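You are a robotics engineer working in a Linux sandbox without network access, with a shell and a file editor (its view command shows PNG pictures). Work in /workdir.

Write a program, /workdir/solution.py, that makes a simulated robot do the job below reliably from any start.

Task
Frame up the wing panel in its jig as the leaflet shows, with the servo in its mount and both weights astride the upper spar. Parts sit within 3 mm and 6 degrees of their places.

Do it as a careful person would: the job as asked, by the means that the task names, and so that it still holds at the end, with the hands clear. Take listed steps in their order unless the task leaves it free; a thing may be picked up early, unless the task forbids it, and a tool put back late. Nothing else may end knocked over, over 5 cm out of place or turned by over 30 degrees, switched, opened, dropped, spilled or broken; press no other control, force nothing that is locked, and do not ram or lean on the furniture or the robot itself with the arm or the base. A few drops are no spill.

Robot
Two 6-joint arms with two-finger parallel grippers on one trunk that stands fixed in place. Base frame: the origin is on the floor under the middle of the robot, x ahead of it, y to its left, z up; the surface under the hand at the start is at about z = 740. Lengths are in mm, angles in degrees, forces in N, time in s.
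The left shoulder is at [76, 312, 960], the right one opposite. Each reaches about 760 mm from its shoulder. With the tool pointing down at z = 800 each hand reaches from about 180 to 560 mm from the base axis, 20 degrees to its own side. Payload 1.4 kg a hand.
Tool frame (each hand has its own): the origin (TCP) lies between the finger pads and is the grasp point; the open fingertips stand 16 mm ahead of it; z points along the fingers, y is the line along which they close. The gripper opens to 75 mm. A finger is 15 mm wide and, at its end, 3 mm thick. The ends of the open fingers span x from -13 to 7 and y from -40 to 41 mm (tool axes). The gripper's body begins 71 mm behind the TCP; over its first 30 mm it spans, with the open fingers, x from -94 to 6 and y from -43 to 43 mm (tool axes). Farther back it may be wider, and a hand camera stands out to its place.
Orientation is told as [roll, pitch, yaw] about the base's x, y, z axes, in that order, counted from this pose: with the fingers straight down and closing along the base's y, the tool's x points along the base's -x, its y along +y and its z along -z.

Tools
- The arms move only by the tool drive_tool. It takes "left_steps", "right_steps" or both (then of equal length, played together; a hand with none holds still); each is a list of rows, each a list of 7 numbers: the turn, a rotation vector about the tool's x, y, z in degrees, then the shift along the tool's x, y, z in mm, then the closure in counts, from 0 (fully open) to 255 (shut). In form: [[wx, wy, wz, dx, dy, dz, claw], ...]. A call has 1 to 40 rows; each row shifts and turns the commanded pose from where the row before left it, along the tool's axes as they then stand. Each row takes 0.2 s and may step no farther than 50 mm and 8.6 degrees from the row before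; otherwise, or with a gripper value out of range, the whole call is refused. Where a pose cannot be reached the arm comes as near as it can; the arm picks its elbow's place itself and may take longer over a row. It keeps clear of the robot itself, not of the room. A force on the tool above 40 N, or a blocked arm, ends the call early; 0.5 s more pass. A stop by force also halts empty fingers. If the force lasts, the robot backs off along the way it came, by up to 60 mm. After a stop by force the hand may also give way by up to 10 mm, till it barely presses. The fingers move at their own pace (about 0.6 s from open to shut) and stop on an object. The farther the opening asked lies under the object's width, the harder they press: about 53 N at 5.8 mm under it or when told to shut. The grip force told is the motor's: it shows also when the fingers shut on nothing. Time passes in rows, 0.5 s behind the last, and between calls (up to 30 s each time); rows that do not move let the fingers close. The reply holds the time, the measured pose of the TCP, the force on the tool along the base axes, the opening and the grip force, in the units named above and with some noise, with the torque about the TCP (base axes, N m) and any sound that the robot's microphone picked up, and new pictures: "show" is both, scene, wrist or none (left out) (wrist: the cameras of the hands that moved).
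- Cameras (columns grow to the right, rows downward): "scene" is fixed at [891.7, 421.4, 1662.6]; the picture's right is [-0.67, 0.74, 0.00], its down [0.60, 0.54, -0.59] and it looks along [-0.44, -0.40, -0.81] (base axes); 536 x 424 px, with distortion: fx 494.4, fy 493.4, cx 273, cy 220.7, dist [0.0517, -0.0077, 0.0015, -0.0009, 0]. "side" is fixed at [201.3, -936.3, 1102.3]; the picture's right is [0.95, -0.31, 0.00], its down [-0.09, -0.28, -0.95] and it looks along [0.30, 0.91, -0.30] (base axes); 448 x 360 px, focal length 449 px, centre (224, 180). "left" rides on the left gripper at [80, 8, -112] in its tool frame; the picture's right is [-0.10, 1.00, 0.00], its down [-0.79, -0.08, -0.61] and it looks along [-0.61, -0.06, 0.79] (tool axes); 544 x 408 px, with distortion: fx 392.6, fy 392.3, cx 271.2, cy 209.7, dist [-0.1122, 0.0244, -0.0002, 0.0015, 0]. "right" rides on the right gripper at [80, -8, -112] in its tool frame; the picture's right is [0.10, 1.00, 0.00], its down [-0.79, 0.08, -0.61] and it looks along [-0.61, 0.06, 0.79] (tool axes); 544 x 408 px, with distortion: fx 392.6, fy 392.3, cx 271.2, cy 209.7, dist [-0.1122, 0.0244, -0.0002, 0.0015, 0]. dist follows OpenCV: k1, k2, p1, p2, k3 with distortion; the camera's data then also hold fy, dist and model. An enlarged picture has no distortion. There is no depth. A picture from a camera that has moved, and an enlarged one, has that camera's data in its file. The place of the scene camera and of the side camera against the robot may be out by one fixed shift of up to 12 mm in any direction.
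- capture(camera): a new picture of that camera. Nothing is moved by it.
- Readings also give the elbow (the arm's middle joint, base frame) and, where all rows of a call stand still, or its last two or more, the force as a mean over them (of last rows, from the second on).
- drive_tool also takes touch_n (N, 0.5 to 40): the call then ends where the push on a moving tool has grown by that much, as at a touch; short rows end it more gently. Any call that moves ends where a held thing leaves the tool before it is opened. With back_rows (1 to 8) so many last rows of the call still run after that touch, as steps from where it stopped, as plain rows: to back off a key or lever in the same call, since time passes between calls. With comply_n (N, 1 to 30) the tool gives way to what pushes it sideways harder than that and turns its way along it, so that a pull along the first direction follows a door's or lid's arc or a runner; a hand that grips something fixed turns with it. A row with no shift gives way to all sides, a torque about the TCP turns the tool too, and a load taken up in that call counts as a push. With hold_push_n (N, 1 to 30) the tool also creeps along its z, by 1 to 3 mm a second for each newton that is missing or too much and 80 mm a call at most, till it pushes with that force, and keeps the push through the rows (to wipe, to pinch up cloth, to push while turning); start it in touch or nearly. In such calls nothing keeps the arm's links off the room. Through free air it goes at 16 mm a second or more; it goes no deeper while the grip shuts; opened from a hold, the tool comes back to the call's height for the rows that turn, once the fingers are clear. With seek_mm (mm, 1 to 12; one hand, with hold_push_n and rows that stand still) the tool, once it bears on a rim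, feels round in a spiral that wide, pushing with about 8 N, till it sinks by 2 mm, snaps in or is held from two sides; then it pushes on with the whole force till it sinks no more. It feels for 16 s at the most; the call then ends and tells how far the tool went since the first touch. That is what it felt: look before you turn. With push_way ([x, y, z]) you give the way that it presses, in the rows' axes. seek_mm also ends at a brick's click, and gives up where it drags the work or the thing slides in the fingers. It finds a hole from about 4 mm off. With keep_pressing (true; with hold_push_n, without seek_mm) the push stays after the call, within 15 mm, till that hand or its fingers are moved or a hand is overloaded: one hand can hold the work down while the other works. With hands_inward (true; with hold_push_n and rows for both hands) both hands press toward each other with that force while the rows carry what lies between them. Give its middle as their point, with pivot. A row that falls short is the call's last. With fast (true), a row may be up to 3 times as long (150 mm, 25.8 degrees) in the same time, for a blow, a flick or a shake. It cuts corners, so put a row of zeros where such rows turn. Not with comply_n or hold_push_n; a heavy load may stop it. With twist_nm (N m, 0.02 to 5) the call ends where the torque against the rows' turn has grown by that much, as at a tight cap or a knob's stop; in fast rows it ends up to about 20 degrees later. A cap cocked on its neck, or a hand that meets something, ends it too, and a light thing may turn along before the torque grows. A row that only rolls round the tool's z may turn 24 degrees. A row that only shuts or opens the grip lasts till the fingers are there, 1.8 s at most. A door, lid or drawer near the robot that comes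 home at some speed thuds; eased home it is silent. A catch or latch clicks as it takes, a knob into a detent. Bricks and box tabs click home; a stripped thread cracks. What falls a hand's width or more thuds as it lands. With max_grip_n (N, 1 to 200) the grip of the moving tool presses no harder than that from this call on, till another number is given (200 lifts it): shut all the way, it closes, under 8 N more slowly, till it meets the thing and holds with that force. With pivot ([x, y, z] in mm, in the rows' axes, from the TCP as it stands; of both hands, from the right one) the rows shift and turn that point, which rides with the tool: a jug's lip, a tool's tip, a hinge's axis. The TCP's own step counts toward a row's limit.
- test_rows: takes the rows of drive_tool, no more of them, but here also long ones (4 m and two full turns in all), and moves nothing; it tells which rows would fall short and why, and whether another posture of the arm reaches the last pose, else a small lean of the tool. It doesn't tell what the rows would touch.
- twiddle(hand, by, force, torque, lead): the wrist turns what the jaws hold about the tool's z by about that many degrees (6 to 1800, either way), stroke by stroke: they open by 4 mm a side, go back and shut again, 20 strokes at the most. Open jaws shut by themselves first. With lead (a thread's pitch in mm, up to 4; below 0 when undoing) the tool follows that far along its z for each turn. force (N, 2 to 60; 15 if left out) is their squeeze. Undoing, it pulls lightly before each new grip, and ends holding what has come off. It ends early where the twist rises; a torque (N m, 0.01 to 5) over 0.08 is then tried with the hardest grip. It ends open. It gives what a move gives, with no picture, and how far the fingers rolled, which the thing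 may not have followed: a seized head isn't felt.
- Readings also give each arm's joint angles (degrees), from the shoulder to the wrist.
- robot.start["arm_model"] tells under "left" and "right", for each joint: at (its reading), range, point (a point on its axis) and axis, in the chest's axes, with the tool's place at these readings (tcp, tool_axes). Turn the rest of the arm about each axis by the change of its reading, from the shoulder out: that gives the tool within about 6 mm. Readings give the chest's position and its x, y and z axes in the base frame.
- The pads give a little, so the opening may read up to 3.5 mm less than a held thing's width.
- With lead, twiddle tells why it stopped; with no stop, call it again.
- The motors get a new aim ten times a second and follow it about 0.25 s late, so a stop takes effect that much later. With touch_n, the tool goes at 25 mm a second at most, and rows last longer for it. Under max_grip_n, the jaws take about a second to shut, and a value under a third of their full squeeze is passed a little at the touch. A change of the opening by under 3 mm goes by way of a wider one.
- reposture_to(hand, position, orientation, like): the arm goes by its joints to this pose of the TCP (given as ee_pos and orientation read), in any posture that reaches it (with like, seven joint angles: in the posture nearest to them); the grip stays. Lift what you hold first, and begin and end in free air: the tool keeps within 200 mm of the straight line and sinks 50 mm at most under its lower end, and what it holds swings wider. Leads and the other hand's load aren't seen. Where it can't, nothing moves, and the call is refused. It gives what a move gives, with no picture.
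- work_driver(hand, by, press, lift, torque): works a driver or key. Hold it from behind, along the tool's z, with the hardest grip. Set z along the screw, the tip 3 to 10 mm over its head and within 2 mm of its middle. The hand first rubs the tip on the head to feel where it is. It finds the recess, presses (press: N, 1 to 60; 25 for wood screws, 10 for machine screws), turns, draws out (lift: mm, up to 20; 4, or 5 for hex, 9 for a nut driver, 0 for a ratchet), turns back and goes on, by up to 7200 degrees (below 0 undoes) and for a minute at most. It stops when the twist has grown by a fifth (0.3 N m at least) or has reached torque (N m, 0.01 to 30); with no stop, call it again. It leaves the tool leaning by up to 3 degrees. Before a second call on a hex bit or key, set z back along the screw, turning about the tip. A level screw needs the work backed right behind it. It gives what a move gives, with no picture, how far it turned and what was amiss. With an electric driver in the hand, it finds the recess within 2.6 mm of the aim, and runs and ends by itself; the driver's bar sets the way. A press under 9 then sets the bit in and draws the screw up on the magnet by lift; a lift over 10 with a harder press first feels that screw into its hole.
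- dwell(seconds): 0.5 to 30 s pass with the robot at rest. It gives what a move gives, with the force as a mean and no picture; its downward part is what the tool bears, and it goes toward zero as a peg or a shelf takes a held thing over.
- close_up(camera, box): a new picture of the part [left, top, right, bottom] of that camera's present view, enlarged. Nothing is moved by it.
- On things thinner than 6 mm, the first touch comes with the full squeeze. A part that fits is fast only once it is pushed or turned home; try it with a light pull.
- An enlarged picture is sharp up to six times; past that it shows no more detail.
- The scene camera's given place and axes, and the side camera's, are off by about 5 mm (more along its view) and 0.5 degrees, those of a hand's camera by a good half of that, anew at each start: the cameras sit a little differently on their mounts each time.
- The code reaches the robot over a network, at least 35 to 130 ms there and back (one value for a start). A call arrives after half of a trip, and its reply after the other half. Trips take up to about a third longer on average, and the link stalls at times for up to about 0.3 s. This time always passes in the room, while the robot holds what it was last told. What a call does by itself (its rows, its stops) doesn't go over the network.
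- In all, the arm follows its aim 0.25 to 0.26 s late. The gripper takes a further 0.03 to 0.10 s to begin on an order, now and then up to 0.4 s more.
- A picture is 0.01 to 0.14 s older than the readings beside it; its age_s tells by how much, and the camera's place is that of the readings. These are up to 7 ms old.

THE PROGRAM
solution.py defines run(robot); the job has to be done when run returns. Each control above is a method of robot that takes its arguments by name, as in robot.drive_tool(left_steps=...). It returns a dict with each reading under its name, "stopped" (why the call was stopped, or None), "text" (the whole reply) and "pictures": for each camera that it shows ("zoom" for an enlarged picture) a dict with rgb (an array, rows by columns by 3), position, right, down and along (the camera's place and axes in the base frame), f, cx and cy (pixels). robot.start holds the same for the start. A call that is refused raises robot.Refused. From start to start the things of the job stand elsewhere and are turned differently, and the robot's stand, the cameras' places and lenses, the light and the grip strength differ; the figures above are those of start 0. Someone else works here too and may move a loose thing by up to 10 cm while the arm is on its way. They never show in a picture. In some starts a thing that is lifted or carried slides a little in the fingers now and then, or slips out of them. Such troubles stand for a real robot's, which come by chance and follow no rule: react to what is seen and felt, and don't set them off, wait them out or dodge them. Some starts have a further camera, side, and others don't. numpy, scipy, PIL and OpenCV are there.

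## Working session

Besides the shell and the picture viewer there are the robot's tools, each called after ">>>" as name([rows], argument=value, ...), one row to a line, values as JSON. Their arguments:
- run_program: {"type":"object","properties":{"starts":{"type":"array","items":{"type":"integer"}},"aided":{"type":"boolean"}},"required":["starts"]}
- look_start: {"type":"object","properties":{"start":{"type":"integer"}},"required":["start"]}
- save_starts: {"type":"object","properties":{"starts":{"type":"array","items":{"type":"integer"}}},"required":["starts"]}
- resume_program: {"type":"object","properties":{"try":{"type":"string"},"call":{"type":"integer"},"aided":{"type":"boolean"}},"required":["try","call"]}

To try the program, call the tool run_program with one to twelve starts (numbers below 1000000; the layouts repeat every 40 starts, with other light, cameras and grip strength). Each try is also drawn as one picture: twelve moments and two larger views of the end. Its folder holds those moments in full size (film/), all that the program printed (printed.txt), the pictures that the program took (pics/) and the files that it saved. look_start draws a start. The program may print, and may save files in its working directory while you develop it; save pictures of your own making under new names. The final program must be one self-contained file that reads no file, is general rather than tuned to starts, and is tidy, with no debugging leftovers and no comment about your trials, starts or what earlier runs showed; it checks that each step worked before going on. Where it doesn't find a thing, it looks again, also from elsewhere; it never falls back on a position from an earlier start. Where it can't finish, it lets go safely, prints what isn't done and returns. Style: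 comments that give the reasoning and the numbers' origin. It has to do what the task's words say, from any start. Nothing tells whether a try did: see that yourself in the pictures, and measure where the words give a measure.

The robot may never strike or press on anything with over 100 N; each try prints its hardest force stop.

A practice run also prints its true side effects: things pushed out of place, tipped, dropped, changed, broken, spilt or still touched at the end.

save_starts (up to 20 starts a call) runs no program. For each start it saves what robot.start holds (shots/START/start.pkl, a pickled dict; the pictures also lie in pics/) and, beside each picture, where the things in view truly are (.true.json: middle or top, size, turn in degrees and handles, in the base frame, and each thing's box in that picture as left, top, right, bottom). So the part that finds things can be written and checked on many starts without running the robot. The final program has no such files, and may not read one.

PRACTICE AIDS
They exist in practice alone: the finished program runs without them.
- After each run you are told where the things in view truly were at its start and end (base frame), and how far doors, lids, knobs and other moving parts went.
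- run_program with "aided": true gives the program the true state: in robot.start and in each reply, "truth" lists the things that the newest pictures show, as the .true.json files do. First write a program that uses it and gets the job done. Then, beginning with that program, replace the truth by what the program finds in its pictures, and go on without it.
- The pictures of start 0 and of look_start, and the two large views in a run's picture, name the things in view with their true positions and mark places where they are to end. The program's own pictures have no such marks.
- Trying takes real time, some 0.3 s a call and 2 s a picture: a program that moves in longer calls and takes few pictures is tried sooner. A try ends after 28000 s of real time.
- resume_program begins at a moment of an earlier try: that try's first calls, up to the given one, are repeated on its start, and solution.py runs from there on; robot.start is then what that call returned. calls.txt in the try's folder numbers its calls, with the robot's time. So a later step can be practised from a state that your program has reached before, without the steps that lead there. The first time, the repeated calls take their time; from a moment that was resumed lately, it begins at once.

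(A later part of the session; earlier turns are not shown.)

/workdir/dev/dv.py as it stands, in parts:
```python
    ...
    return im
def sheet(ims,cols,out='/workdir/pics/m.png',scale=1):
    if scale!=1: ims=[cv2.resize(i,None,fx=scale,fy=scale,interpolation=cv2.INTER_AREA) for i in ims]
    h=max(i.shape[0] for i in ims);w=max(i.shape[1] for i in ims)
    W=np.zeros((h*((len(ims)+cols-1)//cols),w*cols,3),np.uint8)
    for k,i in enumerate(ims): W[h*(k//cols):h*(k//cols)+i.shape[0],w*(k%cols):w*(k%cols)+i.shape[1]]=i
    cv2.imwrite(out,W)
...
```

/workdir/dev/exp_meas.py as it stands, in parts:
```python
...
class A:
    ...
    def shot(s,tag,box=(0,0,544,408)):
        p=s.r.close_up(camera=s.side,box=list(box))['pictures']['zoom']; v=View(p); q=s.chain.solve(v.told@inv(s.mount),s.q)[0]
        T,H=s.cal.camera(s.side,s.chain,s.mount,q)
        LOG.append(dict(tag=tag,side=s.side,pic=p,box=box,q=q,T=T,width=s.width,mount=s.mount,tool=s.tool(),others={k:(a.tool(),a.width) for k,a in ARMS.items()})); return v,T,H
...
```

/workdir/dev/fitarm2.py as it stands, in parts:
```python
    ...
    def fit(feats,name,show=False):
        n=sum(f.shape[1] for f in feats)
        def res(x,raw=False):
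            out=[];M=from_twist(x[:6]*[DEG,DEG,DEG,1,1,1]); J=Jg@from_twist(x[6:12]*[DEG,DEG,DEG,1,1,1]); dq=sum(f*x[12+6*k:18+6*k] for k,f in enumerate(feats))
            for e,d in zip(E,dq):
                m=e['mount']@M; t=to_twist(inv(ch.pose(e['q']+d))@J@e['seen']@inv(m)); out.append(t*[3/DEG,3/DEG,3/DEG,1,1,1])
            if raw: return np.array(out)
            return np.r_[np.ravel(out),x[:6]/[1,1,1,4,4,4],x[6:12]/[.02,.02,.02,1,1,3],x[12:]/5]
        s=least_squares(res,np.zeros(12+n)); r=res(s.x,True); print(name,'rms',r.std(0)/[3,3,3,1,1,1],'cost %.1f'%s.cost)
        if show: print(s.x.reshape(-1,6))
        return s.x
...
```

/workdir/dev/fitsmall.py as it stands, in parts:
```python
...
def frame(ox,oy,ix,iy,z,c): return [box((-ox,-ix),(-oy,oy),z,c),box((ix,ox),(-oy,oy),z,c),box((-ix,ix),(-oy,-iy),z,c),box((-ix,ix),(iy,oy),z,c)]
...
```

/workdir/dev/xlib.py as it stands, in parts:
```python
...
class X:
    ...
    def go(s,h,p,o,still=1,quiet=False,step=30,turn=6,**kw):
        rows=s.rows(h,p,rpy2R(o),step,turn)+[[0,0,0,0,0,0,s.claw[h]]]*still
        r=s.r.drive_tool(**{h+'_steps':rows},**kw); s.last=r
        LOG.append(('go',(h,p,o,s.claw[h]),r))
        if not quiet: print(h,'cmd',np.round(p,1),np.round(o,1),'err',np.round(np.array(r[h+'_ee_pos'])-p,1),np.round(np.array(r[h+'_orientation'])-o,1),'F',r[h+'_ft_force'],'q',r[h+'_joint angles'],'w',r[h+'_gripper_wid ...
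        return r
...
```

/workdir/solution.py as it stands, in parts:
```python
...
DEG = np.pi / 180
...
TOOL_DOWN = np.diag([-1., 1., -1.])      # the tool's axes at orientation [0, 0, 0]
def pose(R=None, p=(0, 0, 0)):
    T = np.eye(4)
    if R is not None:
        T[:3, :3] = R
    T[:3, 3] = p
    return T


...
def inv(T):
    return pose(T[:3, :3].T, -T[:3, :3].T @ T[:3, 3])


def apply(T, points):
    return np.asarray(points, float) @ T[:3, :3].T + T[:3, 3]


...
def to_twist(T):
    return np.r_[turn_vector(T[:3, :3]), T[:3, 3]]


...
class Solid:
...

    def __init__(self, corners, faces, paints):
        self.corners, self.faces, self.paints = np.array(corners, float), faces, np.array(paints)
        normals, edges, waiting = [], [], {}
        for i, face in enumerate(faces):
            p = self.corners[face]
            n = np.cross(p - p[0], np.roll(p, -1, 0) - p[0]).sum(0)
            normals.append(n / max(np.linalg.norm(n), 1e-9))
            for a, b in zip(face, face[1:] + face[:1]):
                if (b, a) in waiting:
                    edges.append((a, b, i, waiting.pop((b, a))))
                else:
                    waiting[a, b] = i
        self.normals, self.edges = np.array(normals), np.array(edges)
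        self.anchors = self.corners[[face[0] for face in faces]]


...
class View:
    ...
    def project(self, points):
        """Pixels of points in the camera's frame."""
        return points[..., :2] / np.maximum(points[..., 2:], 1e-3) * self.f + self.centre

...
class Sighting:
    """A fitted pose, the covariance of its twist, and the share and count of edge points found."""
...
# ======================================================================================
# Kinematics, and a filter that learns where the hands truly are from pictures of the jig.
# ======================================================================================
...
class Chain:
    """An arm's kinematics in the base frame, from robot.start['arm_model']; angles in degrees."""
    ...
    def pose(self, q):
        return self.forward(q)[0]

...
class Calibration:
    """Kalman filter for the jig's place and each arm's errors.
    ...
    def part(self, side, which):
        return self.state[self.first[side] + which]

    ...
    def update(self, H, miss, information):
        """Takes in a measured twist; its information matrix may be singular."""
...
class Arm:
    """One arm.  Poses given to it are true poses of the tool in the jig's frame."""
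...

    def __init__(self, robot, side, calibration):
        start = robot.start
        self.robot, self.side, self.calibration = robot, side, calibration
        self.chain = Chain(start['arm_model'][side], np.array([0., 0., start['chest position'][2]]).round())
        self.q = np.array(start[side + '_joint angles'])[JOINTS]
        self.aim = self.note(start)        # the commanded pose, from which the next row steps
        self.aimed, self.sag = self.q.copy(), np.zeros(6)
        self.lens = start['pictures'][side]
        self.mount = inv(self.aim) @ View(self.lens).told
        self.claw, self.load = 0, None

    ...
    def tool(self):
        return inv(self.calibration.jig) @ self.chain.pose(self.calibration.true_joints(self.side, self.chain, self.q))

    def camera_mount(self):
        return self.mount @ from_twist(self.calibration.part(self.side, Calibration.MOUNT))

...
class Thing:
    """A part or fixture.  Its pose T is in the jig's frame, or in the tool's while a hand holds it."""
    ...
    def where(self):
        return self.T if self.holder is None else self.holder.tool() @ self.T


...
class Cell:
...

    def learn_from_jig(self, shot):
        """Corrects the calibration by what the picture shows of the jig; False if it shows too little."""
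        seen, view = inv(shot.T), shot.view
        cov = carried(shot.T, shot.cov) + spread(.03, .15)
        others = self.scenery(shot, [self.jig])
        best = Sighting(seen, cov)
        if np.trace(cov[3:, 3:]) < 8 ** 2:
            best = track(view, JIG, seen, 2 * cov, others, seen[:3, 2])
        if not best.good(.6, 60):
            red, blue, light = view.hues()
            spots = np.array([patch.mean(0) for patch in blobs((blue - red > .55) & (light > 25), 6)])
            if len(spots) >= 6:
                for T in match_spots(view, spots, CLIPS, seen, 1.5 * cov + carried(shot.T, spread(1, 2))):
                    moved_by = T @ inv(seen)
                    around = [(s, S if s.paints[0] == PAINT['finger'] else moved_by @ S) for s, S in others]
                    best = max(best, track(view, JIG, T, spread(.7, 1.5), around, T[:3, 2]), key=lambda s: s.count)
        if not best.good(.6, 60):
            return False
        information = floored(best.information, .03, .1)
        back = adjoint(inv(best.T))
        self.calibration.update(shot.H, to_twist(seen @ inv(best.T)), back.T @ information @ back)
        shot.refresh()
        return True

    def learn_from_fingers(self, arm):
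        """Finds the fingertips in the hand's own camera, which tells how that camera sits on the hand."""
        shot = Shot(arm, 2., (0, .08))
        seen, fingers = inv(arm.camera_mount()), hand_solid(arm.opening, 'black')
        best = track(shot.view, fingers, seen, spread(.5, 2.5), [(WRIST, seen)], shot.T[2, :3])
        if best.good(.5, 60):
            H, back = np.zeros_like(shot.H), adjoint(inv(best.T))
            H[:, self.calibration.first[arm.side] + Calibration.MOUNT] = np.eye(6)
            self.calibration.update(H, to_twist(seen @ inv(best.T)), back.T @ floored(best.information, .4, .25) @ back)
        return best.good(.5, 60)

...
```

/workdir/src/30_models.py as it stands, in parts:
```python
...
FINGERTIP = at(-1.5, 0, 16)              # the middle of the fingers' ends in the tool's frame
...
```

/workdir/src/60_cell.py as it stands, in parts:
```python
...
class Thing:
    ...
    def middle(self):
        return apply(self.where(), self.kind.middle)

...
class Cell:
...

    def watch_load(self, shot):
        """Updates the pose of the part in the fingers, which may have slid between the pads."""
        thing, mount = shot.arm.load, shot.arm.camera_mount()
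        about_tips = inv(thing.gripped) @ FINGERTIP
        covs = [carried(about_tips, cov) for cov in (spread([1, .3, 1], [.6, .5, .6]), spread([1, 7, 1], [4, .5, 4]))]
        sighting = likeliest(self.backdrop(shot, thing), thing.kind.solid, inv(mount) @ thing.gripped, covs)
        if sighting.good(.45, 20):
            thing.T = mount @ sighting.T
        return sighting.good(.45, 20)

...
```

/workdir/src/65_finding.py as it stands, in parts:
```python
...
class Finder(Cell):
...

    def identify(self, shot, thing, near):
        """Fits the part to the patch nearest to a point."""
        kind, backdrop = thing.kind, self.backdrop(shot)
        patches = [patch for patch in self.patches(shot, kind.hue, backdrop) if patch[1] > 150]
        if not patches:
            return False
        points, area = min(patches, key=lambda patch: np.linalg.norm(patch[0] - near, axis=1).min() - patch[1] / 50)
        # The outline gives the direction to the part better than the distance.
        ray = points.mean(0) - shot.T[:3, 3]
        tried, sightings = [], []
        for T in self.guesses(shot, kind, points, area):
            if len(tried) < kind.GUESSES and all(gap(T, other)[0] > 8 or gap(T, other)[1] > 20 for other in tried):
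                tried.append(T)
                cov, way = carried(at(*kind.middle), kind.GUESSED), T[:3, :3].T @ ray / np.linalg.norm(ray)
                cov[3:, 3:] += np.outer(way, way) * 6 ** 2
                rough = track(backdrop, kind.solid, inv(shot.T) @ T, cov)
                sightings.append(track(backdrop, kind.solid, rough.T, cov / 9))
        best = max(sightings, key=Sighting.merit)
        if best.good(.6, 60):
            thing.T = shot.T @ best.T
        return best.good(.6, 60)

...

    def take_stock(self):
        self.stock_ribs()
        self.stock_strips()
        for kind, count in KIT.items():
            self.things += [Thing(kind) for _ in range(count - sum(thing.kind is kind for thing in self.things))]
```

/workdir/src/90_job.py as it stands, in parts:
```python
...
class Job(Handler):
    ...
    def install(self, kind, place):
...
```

```bash
cd /workdir; ls shots/0 shots/0/pics; python3 -c "
import json;d=json.load(open('shots/0/pics/000_scene.true.json'))
print(type(d)); 
for t in (d if isinstance(d,list) else d.get('things',d))[:16:3]: print(t)
"; cat runs/013_start2/printed.txt | tail -5 | cut -c1-300
```

```text
shots/0:
pics
start.pkl

shots/0/pics:
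000_left.json
000_left.png
000_left.true.json
000_right.json
000_right.png
000_right.true.json
000_scene.json
000_scene.png
000_scene.true.json
000_side.json
000_side.png
000_side.true.json
<class 'dict'>
{'name': 'brown root rib', 'centre': [502.0, 197.0, 766.0], 'size': [4.0, 150.0, 28.0], 'yaw': -90.0, 'tilt': 0, 'foot_top_z': [752.0, 780.0], 'box': [295, 284, 344, 340]}
{'name': 'balsa rib', 'centre': [502.0, 141.0, 766.0], 'size': [4.0, 150.0, 28.0], 'yaw': -90.0, 'tilt': 0, 'foot_top_z': [752.0, 780.0], 'box': [273, 268, 322, 321]}
{'name': 'balsa rib', 'centre': [502.0, 253.0, 766.0], 'size': [4.0, 150.0, 28.0], 'yaw': -90.0, 'tilt': 0, 'foot_top_z': [752.0, 780.0], 'box': [317, 301, 367, 359]}
{'name': 'spruce spar', 'centre': [432.0, -282.0, 768.0], 'size': [312.0, 8.0, 8.0], 'yaw': 0.0, 'tilt': 0, 'foot_top_z': [764.0, 772.0], 'box': [129, 132, 230, 208]}
{'name': 'carbon spar', 'centre': [432.0, -393.0, 767.0], 'size': [312.0, 6.0, 6.0], 'yaw': 0.0, 'tilt': 0, 'foot_top_z': [764.0, 770.0], 'box': [99, 113, 199, 183]}
{'name': 'servo mount', 'centre': [264.0, -239.0, 757.0], 'size': [42.0, 32.0, 11.0], 'yaw': 40.0, 'tilt': 32, 'foot_top_z': [738.0, 775.0], 'box': [237, 137, 251, 149]}
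True [ 456.65 -160.95  765.48] True True True True [ 457.35 -158.85  765.8 ]
[('servo', array([-206.,  -97.])), ('servo', array([-206.,  -43.])), ('mount', array([-182.,   93.])), ('weight', array([-188.,  263.])), ('weight', array([-68., 286.])), ('servo', array([-208.,  281.])), ('servo', array([-185.,  454.]))]
```

```bash
cd /workdir; cat > dev/hook.py <<'EOF'

# ---------------- development hook (not in the final program) ----------------
import pickle, base64, os, traceback, zlib, time as _time, builtins
np.set_printoptions(precision=1, suppress=True, linewidth=200)
KINDS = {k.name: k for k in KIT}
class Dev:
    calls = 0; t = 0.; truth = {}; log = None; job = None; last = None; pics = 0; replies = []
def log(*a):
    if Dev.log is not None:
        Dev.log.write('%4d %6.1f ' % (Dev.calls, Dev.t) + ' '.join(str(x) for x in a) + '\n'); Dev.log.flush()
def print(*a):
    log('PRINT', *a); builtins.print('[%d]' % Dev.calls, *a)
def fmt(T):
    if T is None: return 'None'
    return '(%.1f %.1f %.1f|%.1f %.1f %.1f)' % (*T[:3, 3], *Rotation.from_matrix(T[:3, :3]).as_euler('xyz', degrees=True))
def ftool(T): return fmt(T @ pose(TOOL_DOWN))
class Proxy:
    def __init__(s, r): s._r = r; s.start = r.start; s.Refused = r.Refused
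    def __getattr__(s, name):
        f = getattr(s._r, name)
        def call(**k):
            Dev.calls += 1
            r = f(**k); Dev.t = r.get('t', Dev.t); Dev.last = r
            if 'truth' in r and r.get('pictures'): Dev.truth = r['truth']
            if r.get('pictures'): Dev.pics += 1
            Dev.replies.append((Dev.calls, name, k, {a: b for a, b in r.items() if a not in ('pictures',)}))
            if r.get('stopped'): log('STOPPED', r['stopped'])
            extra = [l for l in r.get('text', '').split('\n') if any(w in l.lower() for w in ('sound', 'heard', 'thud', 'click', 'slid', 'short'))]
            if extra: log('TEXT', extra)
            return r
        return call
def dump(job):
    d = dict(cal=dict(job.calibration.__dict__), calls=Dev.calls, job={k: v for k, v in job.__dict__.items() if k not in ('calibration', 'arms', 'left', 'right', 'things', 'robot')})
    idx = lambda t: None if t is None else [i for i, o in enumerate(job.things) if o is t][0]
    d['arms'] = [dict({k: v for k, v in a.__dict__.items() if k not in ('robot', 'calibration', 'chain', 'load', 'lens', 'cell')}, chain=dict(a.chain.__dict__), load=idx(a.load),
                      lens=dict(a.lens, rgb=a.lens['rgb'].shape)) for a in job.arms]
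    d['things'] = [dict({k: v for k, v in t.__dict__.items() if isinstance(v, (np.ndarray, int, float, bool, type(None), str))}, kind=t.kind.name, holder=t.holder and t.holder.side) for t in job.things]
    return pickle.dumps(d)
def restore(blob, robot):
    d = pickle.loads(blob); job = Job.__new__(Job); job.__dict__.update(d['job']); job.robot = robot
    job.calibration = Calibration.__new__(Calibration); job.calibration.__dict__.update(d['cal'])
    job.arms = []
    for a in d['arms']:
        arm = Arm.__new__(Arm); arm.__dict__.update(a); arm.robot, arm.calibration = robot, job.calibration
        arm.chain = Chain.__new__(Chain); arm.chain.__dict__.update(a['chain']); arm.lens = dict(a['lens'], rgb=np.zeros(a['lens']['rgb'], np.uint8)); job.arms.append(arm)
    job.left, job.right = job.arms; job.things = []
    for t in d['things']:
        th = Thing(KINDS[t['kind']]); th.__dict__.update(t); th.kind = KINDS[t['kind']]; th.holder = t['holder'] and getattr(job, t['holder']); job.things.append(th)
    for arm in job.arms: arm.load = None if arm.load is None else job.things[arm.load]
    Dev.calls = d['calls']
    return job
def save_overlay(view, sightings, tag):
    if Dev.log is None: return
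    im = cv2.resize(view.rgb.astype(np.uint8), None, fx=1.5, fy=1.5, interpolation=cv2.INTER_CUBIC)[..., ::-1].copy()
    for s in sightings:
        if hasattr(s, 'edges'):
            for p, f in zip(view.project(s.edges.points), s.found):
                cv2.circle(im, tuple(np.round(((p + .5) * 1.5 - .5) * 8).astype(int)), 7, (0, 255, 0) if f else (0, 0, 255), -1, cv2.LINE_AA, 3)
    cv2.putText(im, '%d %s' % (Dev.calls, tag), (5, 22), 0, .7, (0, 255, 255), 2)
    Dev.files['%04d_%s.jpg' % (Dev.calls, tag.replace(' ', '_'))] = cv2.imencode('.jpg', im, [1, 85])[1].tobytes()
def truth_of(thing):
    """True middle minus estimated middle, in the jig frame."""
    things = Dev.truth.get('things', []) if isinstance(Dev.truth, dict) else Dev.truth
    if not things or thing.T is None or Dev.true_jig is None: return ''
    word = thing.kind.name.split()[0]
    c = [t for t in things if word in t['name'] and 'centre' in t]
    if not c: return ''
    m = thing.middle(); t = min(c, key=lambda t: np.linalg.norm(np.array(t['centre']) - Dev.true_jig - m))
    return 'TRUE %s yaw %s tilt %s off %s' % (np.array(t['centre']) - Dev.true_jig, t['yaw'], t['tilt'], np.array(t['centre']) - Dev.true_jig - m)
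def wrap(cls, name, after, before=None):
    f = getattr(cls, name)
    def g(self, *a, **k):
        if before: before(self, *a, **k)
        r = f(self, *a, **k)
        if after: after(r, self, *a, **k)
        return r
    setattr(cls, name, g)
_likeliest, _track = likeliest, track
def likeliest(*a, **k):
    Dev.sighting = _likeliest(*a, **k); return Dev.sighting
Dev.tracks = []
def track(*a, **k):
    s = _track(*a, **k); Dev.tracks = Dev.tracks[-60:] + [s]; return s
def _shot(r, self, arm, *a, **k):
    Dev.tracks = []; Dev.before = self.T.copy()
    if Dev.job is not None and Dev.log is not None:
        p = Dev.last['pictures']['zoom']
        Dev.files['%04d.snap' % Dev.calls] = pickle.dumps(dict(job=dump(Dev.job), side=arm.side, truth=Dev.truth, picture=dict(p, rgb=cv2.imencode('.png', p['rgb'])[1].tobytes())))
wrap(Shot, '__init__', _shot)
def _jig(r, self, shot):
    s = max(Dev.tracks, key=Sighting.merit) if Dev.tracks else Sighting(None, None)
    d = to_twist(inv(Dev.before) @ shot.T); tip = apply(inv(shot.arm.camera_mount()), (0, 0, 16))
    log('  look', shot.arm.side[0], 'jig', r, '%.2f %d' % (s.share, s.count), 'tipshift', apply(shot.T, tip) - apply(Dev.before, tip), 'tool', ftool(shot.arm.tool()))
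    Dev.jig_sighting = s
    if not r: save_overlay(shot.view, [s], 'nojig')
wrap(Cell, 'learn_from_jig', _jig)
wrap(Cell, 'learn_from_fingers', lambda r, self, arm: log('  fingers', arm.side, r, '%.2f %d' % (Dev.tracks[-1].share, Dev.tracks[-1].count), self.calibration.part(arm.side, Calibration.MOUNT) / [DEG, DEG, DEG, 1, 1, 1]))
def _loc(r, self, shot, thing):
    s = Dev.sighting; log('  locate', thing.kind.name, r, '%.2f %d' % (s.share, s.count), fmt(thing.T), truth_of(thing)); save_overlay(shot.view, [s, Dev.jig_sighting], 'loc')
wrap(Cell, 'locate', _loc)
def _load(r, self, shot):
    s = Dev.sighting; th = shot.arm.load
    log('  load', r, '%.2f %d' % (s.share, s.count), 'at', fmt(th.where()), 'slid', fmt(inv(th.gripped) @ th.T), truth_of(th)); save_overlay(shot.view, [s, Dev.jig_sighting], 'load')
wrap(Cell, 'watch_load', _load)
def _ident(r, self, shot, thing, near):
    s = max(Dev.tracks[1:] or Dev.tracks or [Sighting(None, None)], key=Sighting.merit)
    log('  identify', thing.kind.name, r, '%.2f %d' % (s.share, s.count), fmt(thing.T), truth_of(thing)); save_overlay(shot.view, [s], 'ident')
wrap(Finder, 'identify', _ident, lambda *a, **k: setattr(Dev, 'tracks', []))
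wrap(Finder, 'survey', lambda r, self, *a, **k: log('  leads', [(l[0], l[1][:2].round().tolist(), round(l[2])) for l in self.leads]))
def _play(r, self, aims, claw=None, **k):
    log('  play', self.side[0], len(aims), 'tool', ftool(self.tool()), 'w %.1f' % self.opening, 'F', np.array(Dev.last[self.side + '_ft_force']), 'lead', np.round(self.aimed - self.q, 2).tolist())
wrap(Arm, 'play', _play)
def _plan(m, self, thing, place):
    t = m.grasp.tool @ FINGERTIP
    log(' PLAN', thing.kind.name, m.arm.side, 'tip', t[:3, 3], 'from', ftool(thing.T @ m.grasp.tool), 'to', ftool(m.place.T @ m.grasp.tool), 'cost %.1f' % m.cost, 'final', m.final, 'open', m.opening, m.parting)
wrap(Planner, 'plan', _plan)
for _n in 'pick put line_up seat let_go check push_out recover find'.split():
    if hasattr(Job, _n): wrap(Job, _n, (lambda n: lambda r, *a, **k: r is None or log(' ', n, '->', r))(_n), (lambda n: lambda *a, **k: log(' ' + n.upper()))(_n))
def _stock(r, self):
    for t in self.things: log('  stock', t.kind.name, fmt(t.T), truth_of(t))
wrap(Finder, 'take_stock', _stock)
class Halt(BaseException): pass
def _before_install(self, *a, **k):
    n = sum(t.placed for t in self.things)
    Dev.files['step%02d.state' % n] = dump(self)
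    log('STEP', n, STEPS[n][0] if n < len(STEPS) else '', 'pics', Dev.pics)
    if n >= STOP_AT: raise Halt
wrap(Job, 'install', None, _before_install)
_run, _Job = run, Job
def run(robot):
    global Job
    Dev.log = open('log.txt', 'w'); Dev.files = {}; Dev.true_jig = None; Dev.replies = []; Dev.calls = Dev.pics = 0; Dev.job = None
    robot = Proxy(robot); t0 = _time.time()
    Dev.truth = robot.start.get('truth', [])
    things = Dev.truth.get('things', []) if isinstance(Dev.truth, dict) else Dev.truth
    if RESUME:
        blob, Dev.true_jig = pickle.loads(zlib.decompress(base64.b64decode(RESUME)))
    else:
        ribs = [t['centre'] for t in things if 'rib' in t['name']]
        if len(ribs) == 9: Dev.true_jig = np.array([ribs[0][0] - 35, min(r[1] for r in ribs) - 201, 766])
    Dev.files['true_jig'] = Dev.true_jig
    def make(robot):
        Dev.job = restore(blob, robot) if RESUME else _Job(robot)
        if RESUME:
            Dev.job.find_jig = Dev.job.take_stock = lambda: None
            n = sum(t.placed for t in Dev.job.things); install = Dev.job.install; count = [0]
            def skip(*a, **k):
                count[0] += 1
                if count[0] > n:
                    del Dev.job.install, Dev.job.find_jig, Dev.job.take_stock
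                    return install(*a, **k)
            Dev.job.install = skip
        return Dev.job
    class JobMaker:
        def __new__(cls, robot=None): return make(robot) if robot is not None else object.__new__(_Job)
    Job = JobMaker
    try:
        _run(robot)
    except Halt:
        print('halted')
    except Exception:
        print(traceback.format_exc()[-1500:])
    finally:
        Job = _Job
        builtins.print('calls %d pics %d t %.0f real %.0f' % (Dev.calls, Dev.pics, Dev.t, _time.time() - t0))
        Dev.files['replies'] = Dev.replies
        pickle.dump(Dev.files, open('files.pkl', 'wb'))
EOF
sed -i 's/job = Job.__new__(Job)/job = object.__new__(_Job)/' dev/hook.py
cat > dev/build.py <<'EOF'
"""build.py [final] | [stop=K] [resume=runs/NNN_startS:K]"""
import sys, glob, pickle, base64, zlib
o=dict(a.split('=') if '=' in a else (a,1) for a in sys.argv[1:])
src=''.join(open(f).read() for f in sorted(glob.glob('/workdir/src/*.py')))
if 'final' not in o:
    res=''
    if 'resume' in o:
        d,k=o['resume'].split(':'); F=pickle.load(open(d+'/files.pkl','rb')); blob=F['step%02d.state'%int(k)]
        res=base64.b64encode(zlib.compress(pickle.dumps((blob,F['true_jig'])))).decode(); print('resume at call',pickle.loads(blob)['calls'])
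    src+='\nSTOP_AT=%d\nRESUME=%r\n'%(int(o.get('stop',99)),res)+open('/workdir/dev/hook.py').read()
    if 'extra' in o: src+=open(o['extra']).read()
open('/workdir/solution.py','w').write(src); compile(src,'s','exec')
EOF
cat > dev/ov.py <<'EOF'
"""ov.py RUN call [call...]  -> pics/m.png with the overlays (or raw pictures) of these calls"""
import sys, pickle, cv2, numpy as np, glob
d=glob.glob('/workdir/runs/'+sys.argv[1]+'*')[0]; F=pickle.load(open(d+'/files.pkl','rb')); ims=[]
for c in sys.argv[2:]:
    raw=c.endswith('r'); c=int(c.rstrip('r'))
    k=[] if raw else [k for k in F if k.startswith('%04d_'%c)]
    if k: ims.append(cv2.imdecode(np.frombuffer(F[k[-1]],np.uint8),1))
    else:
        im=cv2.imdecode(np.frombuffer(pickle.loads(F['%04d.snap'%c])['picture']['rgb'],np.uint8),1)[...,::-1]
        im=cv2.resize(im,None,fx=1.5,fy=1.5,interpolation=cv2.INTER_CUBIC); cv2.putText(im,str(c),(5,22),0,.7,(0,255,255),2); ims.append(im)
cols=1 if len(ims)==1 else 2 if len(ims)<=4 else 3
if len(ims)>4: ims=[cv2.resize(i,None,fx=2/3,fy=2/3,interpolation=cv2.INTER_AREA) for i in ims]
h=max(i.shape[0] for i in ims);w=max(i.shape[1] for i in ims)
W=np.zeros((h*((len(ims)+cols-1)//cols),w*cols,3),np.uint8)
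for k,i in enumerate(ims): W[h*(k//cols):h*(k//cols)+i.shape[0],w*(k%cols):w*(k%cols)+i.shape[1]]=i
cv2.imwrite('/workdir/pics/m.png',W)
EOF
python3 dev/build.py stop=2 && python3 -c "import solution"
```

```text
(no output)
```

>>> run_program(starts=[0], aided=true)

```text
start 0: the program ran to its end; ended at 672 s after 352 calls; force stops 0; side effects: none; picture: runs/014_start0/film.png
truly, at the start (base frame, mm): brown root rib middle [502.0, 197.0, 766.0], turned -90.0 degrees; brown root rib middle [502.0, 337.0, 766.0], turned -90.0 degrees; balsa rib middle [502.0, 365.0, 766.0], turned -90.0 degrees; balsa rib middle [502.0, 141.0, 766.0], turned -90.0 degrees; orange servo rib middle [502.0, 281.0, 766.0], turned -90.0 degrees; orange servo rib middle [502.0, 169.0, 766.0], turned -90.0 degrees; balsa rib middle [502.0, 253.0, 766.0], turned -90.0 degrees; balsa rib middle [502.0, 309.0, 766.0], turned -90.0 degrees; balsa rib middle [502.0, 225.0, 766.0], turned -90.0 degrees; spruce spar middle [432.0, -282.0, 768.0], turned 0.0 degrees; spruce spar middle [432.0, -356.0, 768.0], turned 0.0 degrees; carbon spar middle [432.0, -319.0, 767.0], turned 0.0 degrees; carbon spar middle [432.0, -393.0, 767.0], turned 0.0 degrees; leading edge strip middle [432.0, -430.0, 770.0], turned 0.0 degrees; trailing edge strip middle [432.0, -474.0, 768.0], turned 0.0 degrees; servo mount middle [264.0, -239.0, 757.0], turned 40.0 degrees
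truly, at the end (base frame, mm): brown root rib middle [502.0, 197.0, 766.0], turned -90.0 degrees; brown root rib middle [502.0, 337.0, 766.0], turned -90.0 degrees; balsa rib middle [502.0, 365.0, 766.0], turned -90.0 degrees; balsa rib middle [502.0, 141.0, 766.0], turned -90.0 degrees; orange servo rib middle [502.0, 281.0, 766.0], turned -90.0 degrees; orange servo rib middle [502.0, 169.0, 766.0], turned -90.0 degrees; balsa rib middle [502.0, 253.0, 766.0], turned -90.0 degrees; balsa rib middle [502.0, 309.0, 766.0], turned -90.0 degrees; balsa rib middle [502.0, 225.0, 766.0], turned -90.0 degrees; spruce spar middle [442.0, -59.0, 770.0], turned 90.0 degrees; spruce spar middle [432.0, -356.0, 768.0], turned 0.0 degrees; carbon spar middle [432.0, -319.0, 767.0], turned 0.0 degrees; carbon spar middle [432.0, -393.0, 767.0], turned 0.0 degrees; leading edge strip middle [432.0, -430.0, 770.0], turned 0.0 degrees; trailing edge strip middle [432.0, -474.0, 768.0], turned 0.0 degrees; servo mount middle [264.0, -239.0, 757.0], turned 40.0 degrees
ok at [250. -42.  -7.]
[243] no hand can look at [250. -42.  -7.]
[245] no hand can look at [250. -42.  -7.]
[247] no hand can look at [250. -42.  -7.]
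[249] no hand can look at [250. -42.  -7.]
[252] no hand can look at [250. -42.  -7.]
[254] no hand can look at [250. -42.  -7.]
[256] no hand can look at [250. -42.  -7.]
[258] no hand can look at [250. -42.  -7.]
[260] no hand can look at [250. -42.  -7.]
[266] no hand can look at [250. -42.  -7.]
[268] no hand can look at [250. -42.  -7.]
[268] no hand can look at [250. -42.  -7.]
[272] no hand can look at [248. -36.  -7.]
[274] no hand can look at [248. -36.  -7.]
[276] no hand can look at [250. -41.  -7.]
[278] no hand can look at [250. -41.  -7.]
[280] no hand can look at [250. -41.  -7.]
[282] no hand can look at [250. -41.  -7.]
[284] no hand can look at [250. -41.  -7.]
[286] no hand can look at [250. -41.  -7.]
[288] no hand can look at [250. -41.  -7.]
[290] no hand can look at [250. -41.  -7.]
[293] no hand can look at [250. -41.  -7.]
[295] no hand can look at [250. -41.  -7.]
[297] no hand can look at [250. -41.  -7.]
[299] no hand can look at [250. -41.  -7.]
[301] no hand can look at [250. -41.  -7.]
[307] no hand can look at [250. -41.  -7.]
[309] no hand can look at [250. -41.  -7.]
[309] no hand can look at [250. -41.  -7.]
[313] no hand can look at [248. -36.  -7.]
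[315] no hand can look at [248. -36.  -7.]
[317] no hand can look at [250. -41.  -7.]
[319] no hand can look at [250. -41.  -7.]
[321] no hand can look at [250. -41.  -7.]
[323] no hand can look at [250. -41.  -7.]
[325] no hand can look at [250. -41.  -7.]
[327] no hand can look at [250. -41.  -7.]
[329] no hand can look at [250. -41.  -7.]
[331] no hand can look at [250. -41.  -7.]
[334] no hand can look at [250. -41.  -7.]
[336] no hand can look at [250. -41.  -7.]
[338] no hand can look at [250. -41.  -7.]
[340] no hand can look at [250. -41.  -7.]
[342] no hand can look at [250. -41.  -7.]
[348] no hand can look at [250. -41.  -7.]
[350] no hand can look at [250. -41.  -7.]
[350] no hand can look at [250. -41.  -7.]
[351] the brown rib would not go in
[352] Not done: brown rib in slot 1, brown rib in slot 2, orange rib in slot 6, orange rib in slot 5, balsa rib in slot 9, balsa rib in slot 8, balsa rib in slot 7, balsa rib in slot 4, balsa rib in slot 3, leading edge, trailing edge, front carbon spar, rear carbon spar, upper spar, servo mount, servo, weight by the root, weight by the tip
calls 352 pics 153 t 672 real 605
```

```bash
cd /workdir; cut -c1-210 runs/014_start0/log.txt | head -110
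```

```text
   1    2.6   play l 9 tool (-187.8 454.6 204.5|-0.1 -0.9 -0.1) w 36.1 F [0.2 1.3 0.4] lead [0.22, -0.18, -0.44, 0.18, -0.05, 0.44]
   2    4.5   play r 6 tool (-129.7 -25.2 193.9|-0.1 0.2 -0.2) w 35.9 F [-0.7 -0.8 -0.7] lead [0.03, 0.25, -0.11, 0.12, 0.39, 0.23]
   3    4.5   look r jig True 0.86 676 tipshift [  8.8 -19.4  14.8] tool (-121.2 -45.7 208.1|2.6 -0.9 -3.2)
   4    6.2   play l 3 tool (-173.1 431.9 203.7|0.3 0.7 -1.0) w 36.1 F [-0.8 -0.6 -0.2] lead [0.11, 0.3, -0.34, 0.35, 0.15, -0.08]
   5    9.5   play r 14 tool (-60.3 -30.6 79.7|-0.3 -15.1 0.3) w 35.9 F [0.7 0.1 1.4] lead [0.12, 0.41, 0.44, -0.49, 0.19, -0.23]
   6    9.5   fingers right True 0.87 197 [-0.1  0.1  0.1  1.5  2.5 -0.8]
   7    9.5   look r jig True 0.93 595 tipshift [ 1.2 -0.4 -1.4] tool (-61.4 -33.0 75.9|0.0 -14.7 0.3)
   8   15.3   play r 25 tool (-32.2 -51.0 81.1|0.4 -14.9 69.8) w 35.9 F [ 0.1  0.  -0.3] lead [-0.06, -0.33, 0.25, -0.12, -0.34, -0.37]
   9   15.3   look r jig True 1.00 264 tipshift [ 0.7 -1.2 -0.1] tool (-32.0 -51.5 80.6|0.1 -14.8 70.0)
  10   21.0   play r 25 tool (-193.0 -422.9 204.6|-0.0 0.1 -0.5) w 35.9 F [-0.6  1.   0.2] lead [-0.0, 0.26, -0.03, -0.13, 0.29, -0.07]
  11   25.2   play l 18 tool (-100.1 149.7 121.0|0.3 -14.9 -15.0) w 36.1 F [-0.4  0.8  0.3] lead [0.11, 0.4, -0.03, -0.71, 0.11, 0.05]
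  12   25.2   fingers left True 0.91 205 [ 0. -0.  0. -1. -0. -0.]
  13   25.2   look l jig True 0.80 611 tipshift [11.6  0.6 11.5] tool (-88.9 150.3 132.8|0.3 -17.0 -15.3)
  14   30.1   play l 19 tool (-71.0 149.1 87.4|-0.2 -15.1 -70.0) w 36.1 F [-0.3 -0.4  0.3] lead [-0.28, 0.23, 0.28, -0.03, -0.4, -0.65]
  15   30.1   look l jig True 0.93 531 tipshift [ 1.2  0.3 -0.7] tool (-71.1 148.7 87.2|0.1 -14.9 -70.2)
  16   34.2   play l 17 tool (-22.6 334.4 130.7|0.2 -9.4 -24.9) w 0.0 F [-1.6  0.6  0.1] lead [-0.31, 0.28, -0.35, 0.16, -0.11, -0.03]
  17   34.2   look l jig True 0.66 386 tipshift [-1.  -4.   2.4] tool (-24.2 330.3 133.3|-0.3 -9.8 -24.8)
  18   37.3   play l 11 tool (-184.2 424.3 203.8|0.1 0.2 -1.2) w 0.0 F [1.1 0.7 0.5] lead [0.12, 0.03, -0.12, 0.21, 0.17, 0.04]
  19   40.5   play r 12 tool (-165.1 -316.1 132.0|0.2 -10.5 -0.1) w 0.0 F [ 1.  -0.8 -0.3] lead [0.15, -0.25, 0.39, -0.52, -0.19, 0.15]
  20   40.5   look r jig True 0.83 459 tipshift [ 1.1  4.6 -0.8] tool (-164.0 -311.7 131.0|0.9 -10.4 -0.5)
  20   40.5   stock brown rib (35.0 201.0 -14.0|0.0 0.0 0.0) TRUE [ 35. 257.   0.] yaw -90.0 tilt 0 off [ 0.  56.   0.2]
  20   40.5   stock orange rib (35.0 229.0 -14.0|0.0 0.0 0.0) TRUE [ 35. 229.   0.] yaw -90.0 tilt 0 off [0.  0.  0.2]
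  20   40.5   stock brown rib (35.0 257.0 -14.0|0.0 0.0 0.0) TRUE [ 35. 257.   0.] yaw -90.0 tilt 0 off [0.  0.  0.2]
  20   40.5   stock balsa rib (35.0 285.0 -14.0|0.0 0.0 0.0) TRUE [ 35. 285.   0.] yaw -90.0 tilt 0 off [0.  0.  0.2]
  20   40.5   stock balsa rib (35.0 313.0 -14.0|0.0 0.0 0.0) TRUE [ 35. 313.   0.] yaw -90.0 tilt 0 off [0.  0.  0.2]
  20   40.5   stock brown rib (35.0 341.0 -14.0|0.0 0.0 0.0) TRUE [ 35. 397.   0.] yaw -90.0 tilt 0 off [ 0.  56.   0.2]
  20   40.5   stock balsa rib (35.0 369.0 -14.0|0.0 0.0 0.0) TRUE [ 35. 369.   0.] yaw -90.0 tilt 0 off [0.  0.  0.2]
  20   40.5   stock brown rib (35.0 397.0 -14.0|0.0 0.0 0.0) TRUE [ 35. 397.   0.] yaw -90.0 tilt 0 off [0.  0.  0.2]
  20   40.5   stock balsa rib (35.0 425.0 -14.0|0.0 0.0 0.0) TRUE [ 35. 425.   0.] yaw -90.0 tilt 0 off [0.  0.  0.2]
  20   40.5   stock spruce spar (-34.7 -221.7 -2.0|-0.0 -0.6 89.9) TRUE [ -35. -222.    2.] yaw 0.0 tilt 0 off [-0.3 -0.2  0. ]
  20   40.5   stock carbon spar (-34.5 -258.7 -2.2|-0.0 -0.3 89.8) TRUE [ -35. -259.    1.] yaw 0.0 tilt 0 off [-0.5 -0.2  0.2]
  20   40.5   stock spruce spar (-35.0 -295.5 -2.0|0.0 -0.8 89.9) TRUE [ -35. -296.    2.] yaw 0.0 tilt 0 off [ 0.  -0.4  0. ]
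  20   40.5   stock carbon spar (-35.0 -332.6 -2.0|-0.0 0.1 89.8) TRUE [ -35. -333.    1.] yaw 0.0 tilt 0 off [ 0.  -0.4 -0. ]
  20   40.5   stock leading edge (-35.1 -369.8 -1.6|-0.0 0.9 89.8) TRUE [ -35. -370.    4.] yaw 0.0 tilt 0 off [ 0.1 -0.3 -0.7]
  20   40.5   stock trailing edge (-35.1 -414.2 -1.8|-0.0 0.3 89.8) TRUE [ -35. -414.    2.] yaw 0.0 tilt 0 off [ 0.1  0.2 -0.1]
  20   40.5   stock balsa rib None 
  20   40.5   stock orange rib None 
  20   40.5   stock mount None 
  20   40.5   stock servo None 
  20   40.5   stock weight None 
  20   40.5   stock weight None 
  20   40.5 STEP 0 lower spar pics 9
  20   40.5  PLAN spruce spar right tip [ 0. 19.  3.] from (-59.3 -221.9 16.0|0.6 -15.0 -0.3) to (-25.0 -24.6 18.1|0.0 -15.0 90.0) cost 2.1 final True open 24.0 16.0
  20   40.5  PICK
  21   45.2   play r 14 tool (-60.2 -223.8 32.5|0.0 -15.0 -0.2) w 23.8 F [-0.7  0.3  0.2] lead [0.28, 0.63, 0.32, -0.69, 0.13, 0.28]
  22   45.2   look r jig True 0.90 304 tipshift [-1.2  0.6 -0.8] tool (-61.5 -223.5 31.2|0.1 -14.8 -0.1)
  22   45.2   locate spruce spar True 1.00 157 (-34.8 -221.8 -1.7|0.0 -1.0 89.9) TRUE [ -35. -222.    2.] yaw 0.0 tilt 0 off [-0.2 -0.2 -0.3]
  23   46.4   play r 2 tool (-59.7 -221.7 34.4|1.3 -15.1 -0.5) w 23.8 F [-0.6  0.6 -0.5] lead [-0.09, -0.14, -0.53, 0.07, -0.25, 0.21]
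  24   48.5   play r 8 tool (-60.7 -222.0 15.0|0.9 -15.1 -0.0) w 23.8 F [-0.2  0.4  0.9] lead [0.16, 0.8, -0.25, -0.12, 0.37, -0.21]
  25   48.5   look r jig True 0.89 204 tipshift [-0.7 -0.5 -1. ] tool (-61.3 -222.5 13.9|1.0 -14.9 -0.2)
  25   48.5   locate spruce spar True 1.00 152 (-34.9 -221.5 -1.5|0.1 -2.0 89.9) TRUE [ -35. -222.    2.] yaw 0.0 tilt 0 off [-0.2 -0.4 -0.5]
  26   49.6   play r 2 tool (-58.2 -221.0 18.3|2.4 -14.8 -1.0) w 23.8 F [ 0.2 -0.7 -0.9] lead [-0.19, -0.27, -0.24, -0.22, -0.18, 0.05]
  27   49.6   look r jig True 0.91 231 tipshift [-0.6  1.1 -0.3] tool (-58.6 -219.7 17.8|2.4 -14.8 -0.7)
  27   49.6   locate spruce spar True 1.00 111 (-34.9 -221.6 -1.2|0.1 -2.0 89.9) TRUE [ -35. -222.    2.] yaw 0.0 tilt 0 off [-0.1 -0.3 -0.8]
  28   50.7   play r 2 tool (-59.0 -224.1 17.7|1.7 -15.1 -0.6) w 23.8 F [ 4.5  1.  -0.9] lead [-0.06, -0.05, 0.18, -0.61, 0.22, -0.36]
  29   52.8   play r 3 tool (-58.8 -225.0 18.2|1.5 -15.6 -0.6) w 6.6 F [ 1.3  0.2 -0.2] lead [-0.02, 0.25, -0.25, -0.09, 0.06, -0.22]
  30   54.6   play r 6 tool (-57.5 -225.1 31.8|1.5 -15.7 -0.5) w 6.6 F [-0.8 -0.4 -0.6] lead [-0.02, -0.38, -0.36, 0.22, 0.08, -0.13]
  30   54.6  PUT
  31   62.8   play r 38 tool (-25.6 -22.4 49.5|0.1 -15.4 90.2) w 6.6 F [-3.8 -1.7  1.3] lead [0.07, 0.44, 0.21, -0.43, -0.18, -0.33]
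  31   62.8  LINE_UP
  32   62.8   look r jig True 0.96 279 tipshift [ 3.3 -2.6 -0.1] tool (-22.9 -24.4 49.5|-0.0 -15.4 90.0)
  32   62.8   load True 1.00 60 at (-23.2 -0.2 31.0|-0.1 -0.5 -179.6) slid (0.3 0.0 0.4|0.0 -0.5 0.4) TRUE [-23.   0.  34.] yaw 91.0 tilt 0 off [ 0.2  0.2 -1. ]
  33   63.9   play r 2 tool (-27.6 -26.0 50.1|1.2 -15.5 88.9) w 6.6 F [ 0.7  0.7 -1.6] lead [0.29, -0.37, -0.07, -0.01, -0.03, 0.1]
  34   64.8   play r 2 tool (-22.5 -24.8 50.9|-0.4 -15.4 89.9) w 6.6 F [-3.5 -2.8  0.5] lead [0.52, -0.31, 0.02, -0.4, 0.39, -0.11]
  35   65.8   play r 2 tool (-27.0 -23.4 51.0|0.4 -15.4 89.6) w 6.6 F [ 2.8  1.5 -0.6] lead [0.16, -0.11, -0.31, 0.34, -0.45, 0.22]
  36   66.8   play r 2 tool (-23.4 -22.7 52.0|-0.6 -15.2 89.7) w 6.6 F [ 0.7  0.9 -0.9] lead [0.07, -0.15, -0.01, -0.36, 0.23, 0.1]
  37   67.7   play r 2 tool (-28.9 -26.8 47.9|0.2 -14.4 89.7) w 6.6 F [ 3.6  1.7 -0.5] lead [0.08, 0.0, -0.88, 0.73, 0.15, -0.1]
  38   67.7   look r jig True 0.96 273 tipshift [ 0.9 -1.  -0.9] tool (-28.8 -27.5 46.8|0.4 -14.3 89.5)
  38   67.7   load True 1.00 61 at (-29.1 -3.6 28.2|1.0 -0.8 -180.0) slid (0.3 0.0 0.7|0.1 -0.5 0.4) TRUE [-29.  -3.  31.] yaw 90.0 tilt 1 off [ 0.   0.5 -1.2]
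  39   69.2   play r 4 tool (-21.6 -22.1 55.3|-1.1 -15.9 90.0) w 6.6 F [ 4.7  3.2 -1.3] lead [0.08, -0.35, -0.21, -0.32, -0.34, 0.02]
  40   69.2   look r jig True 0.98 316 tipshift [ 0.2  0.2 -0.4] tool (-22.2 -21.4 55.0|-1.0 -15.9 90.2)
  40   69.2   load True 1.00 62 at (-22.1 3.0 36.9|-0.6 0.4 -179.7) slid (0.3 0.0 0.5|0.1 -0.6 0.4) TRUE [-22.   3.  40.] yaw 91.0 tilt 1 off [ 0.1  0.  -0.9]
  41   70.5   play r 3 tool (-26.4 -26.2 50.1|-0.5 -14.9 89.5) w 6.6 F [-3.1 -1.8  1. ] lead [0.08, 0.61, -0.19, -0.15, 0.0, 0.26]
  42   70.5   look r jig True 0.98 277 tipshift [0.6 0.4 0.8] tool (-26.4 -25.7 50.9|-0.5 -15.1 89.6)
  42   70.5   load True 1.00 61 at (-26.3 -1.6 32.4|0.2 -0.1 179.8) slid (0.3 0.0 0.5|0.1 -0.6 0.4) TRUE [-26.  -2.  36.] yaw 90.0 tilt 0 off [ 0.3 -0.4 -0.4]
  43   71.8   play r 2 tool (-26.5 -22.3 48.5|-0.4 -16.0 90.2) w 6.6 F [-4.6 -1.9 -0.5] lead [0.02, 0.33, -0.43, 0.11, -0.08, -0.03]
  44   72.7   play r 2 tool (-24.1 -24.6 49.3|-1.0 -15.3 89.5) w 6.6 F [-4.2 -3.   0.4] lead [0.12, 0.34, -0.26, -0.06, 0.28, 0.28]
  45   73.7   play r 2 tool (-27.0 -24.4 49.4|-0.3 -15.4 89.8) w 6.6 F [1.  0.4 0. ] lead [0.06, 0.36, -0.23, 0.3, -0.32, -0.25]
  46   74.6   play r 2 tool (-24.4 -25.8 49.4|-0.8 -15.3 89.3) w 6.6 F [-1.2 -0.8  0. ] lead [0.29, 0.36, -0.25, -0.24, 0.32, 0.15]
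  47   75.6   play r 2 tool (-26.1 -23.0 49.3|-0.2 -16.0 90.1) w 6.6 F [-1.6 -0.8 -0.9] lead [0.2, 0.21, -0.0, 0.25, -0.08, -0.13]
  48   77.9   play r 9 tool (-26.3 -23.4 24.4|-0.7 -15.2 89.8) w 6.6 F [ 1.9  1.3 -0.5] lead [0.19, 0.55, -0.23, 0.28, 0.41, 0.26]
  48   77.9  LINE_UP
  49   77.9   look r jig True 0.98 287 tipshift [ 1.4 -1.2 -0.7] tool (-25.3 -24.5 23.6|-0.5 -15.3 89.7)
  49   77.9   load True 1.00 62 at (-25.3 -0.3 5.0|0.0 -0.2 180.0) slid (0.3 0.0 0.3|0.0 -0.7 0.4) TRUE [-25.   0.   9.] yaw 90.0 tilt 0 off [0.3 0.3 0. ]
  50   79.2   play r 3 tool (-24.2 -23.7 28.9|-0.6 -14.9 89.8) w 6.6 F [ 0.8  0.6 -1. ] lead [0.23, -0.72, 0.14, -0.13, 0.19, 0.34]
  51   79.2   look r jig True 0.97 281 tipshift [ 0.4 -0.8 -0.4] tool (-24.4 -24.0 28.3|-0.4 -15.0 89.7)
  51   79.2   load True 1.00 63 at (-24.4 0.0 9.7|0.3 -0.3 180.0) slid (0.3 0.0 0.4|0.0 -0.7 0.4) TRUE [-24.   0.  13.] yaw 90.0 tilt 1 off [ 0.4 -0.1 -0.7]
  52   80.3   play r 2 tool (-25.5 -23.7 29.9|-0.3 -15.3 89.6) w 6.6 F [ 1.8  0.4 -0.7] lead [0.24, -0.24, -0.03, 0.32, -0.3, 0.14]
  53   81.3   play r 2 tool (-24.8 -24.0 29.9|-0.7 -15.1 90.0) w 6.6 F [ 0.3  0.3 -0.3] lead [0.21, -0.17, -0.21, -0.21, 0.31, -0.13]
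  54   82.2   play r 2 tool (-26.5 -24.0 30.7|-0.6 -15.0 89.6) w 6.6 F [ 4.6  2.1 -1.3] lead [0.09, 0.16, -0.62, 0.64, 0.15, 0.16]
  55   83.2   play r 2 tool (-23.1 -23.1 30.0|-1.4 -15.0 90.2) w 6.6 F [-1.3 -1.1  0.3] lead [0.11, 0.71, -0.45, -0.14, 0.38, -0.14]
  56   84.2   play r 2 tool (-26.7 -23.9 29.3|-0.2 -14.8 89.5) w 6.6 F [0.9 0.7 0.8] lead [0.13, 0.3, -0.07, -0.03, -0.15, 0.24]
  56   84.2  SEAT
  57   86.1   play r 7 tool (-25.8 -22.6 19.0|-0.8 -15.2 89.6) w 6.6 F [ 0.6 -1.3  3.3] lead [0.12, 1.37, -0.22, -0.03, -0.1, 0.07]
  57   86.1   seat -> True
  57   86.1  LET_GO
  58   87.3   play r 3 tool (-25.6 -23.0 18.2|-0.7 -15.2 89.6) w 15.9 F [-0.6  0.1  0.7] lead [0.19, 0.55, -0.14, -0.06, -0.04, 0.16]
  59   89.6   play r 9 tool (-24.8 -21.7 40.4|-0.6 -15.2 89.5) w 15.9 F [ 0.1  0.3 -0.5] lead [0.15, -0.69, 0.11, -0.19, 0.0, 0.13]
  59   89.6  CHECK
  60   97.0   play r 34 tool (-77.2 -2.4 140.3|-0.6 -9.8 0.2) w 0.0 F [ 0.2 -1.1 -0.5] lead [0.13, -0.26, 0.21, -0.37, 0.2, 0.29]
  61   97.0   look r jig True 0.89 722 tipshift [-0.8  0.7  0.5] tool (-78.1 -1.8 140.2|-0.6 -9.8 0.4)
  61   97.0   locate spruce spar True 0.98 242 (-25.2 1.0 0.2|0.1 1.1 179.9) TRUE [-25.   1.   4.] yaw 90.0 tilt 0 off [ 0.2 -0.  -0.2]
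  61   97.0 STEP 1 brown rib in slot 1 pics 19
  61   97.0  PLAN brown rib left tip [-30.   0.  21.] from (-0.6 201.0 22.1|0.0 -15.0 0.0) to (-35.6 152.0 36.1|0.0 -15.0 0.0) cost 8.2 final True open 20.0 9.0
  61   97.0  PICK
  62  102.8   play r 24 tool (-186.3 -427.6 202.1|0.0 -0.7 -0.7) w 0.0 F [ 0.5  1.2 -1.2] lead [0.22, 0.72, -0.77, 0.57, -0.15, -0.12]
  63  107.6   play l 20 tool (0.3 199.4 38.9|0.0 -15.0 0.2) w 19.7 F [ 1.  -0.3  0. ] lead [0.14, 0.26, 0.55, -0.47, 0.06, -0.03]
  64  107.6   look l jig True 0.83 513 tipshift [-1.1 -0.1 -1.7] tool (-0.8 198.7 37.6|-0.0 -14.8 0.2)
  64  107.6   locate brown rib False 0.33 35 (35.0 201.0 -14.0|0.0 0.0 0.0) TRUE [ 35. 257.   0.] yaw -90.0 tilt 0 off [ 0.  56.   0.2]
  64  107.6 PRINT the brown rib is not where it was
```

```bash
cd /workdir; python3 dev/ov.py 014 17r 64 49 25
```

```text
(no output)
```

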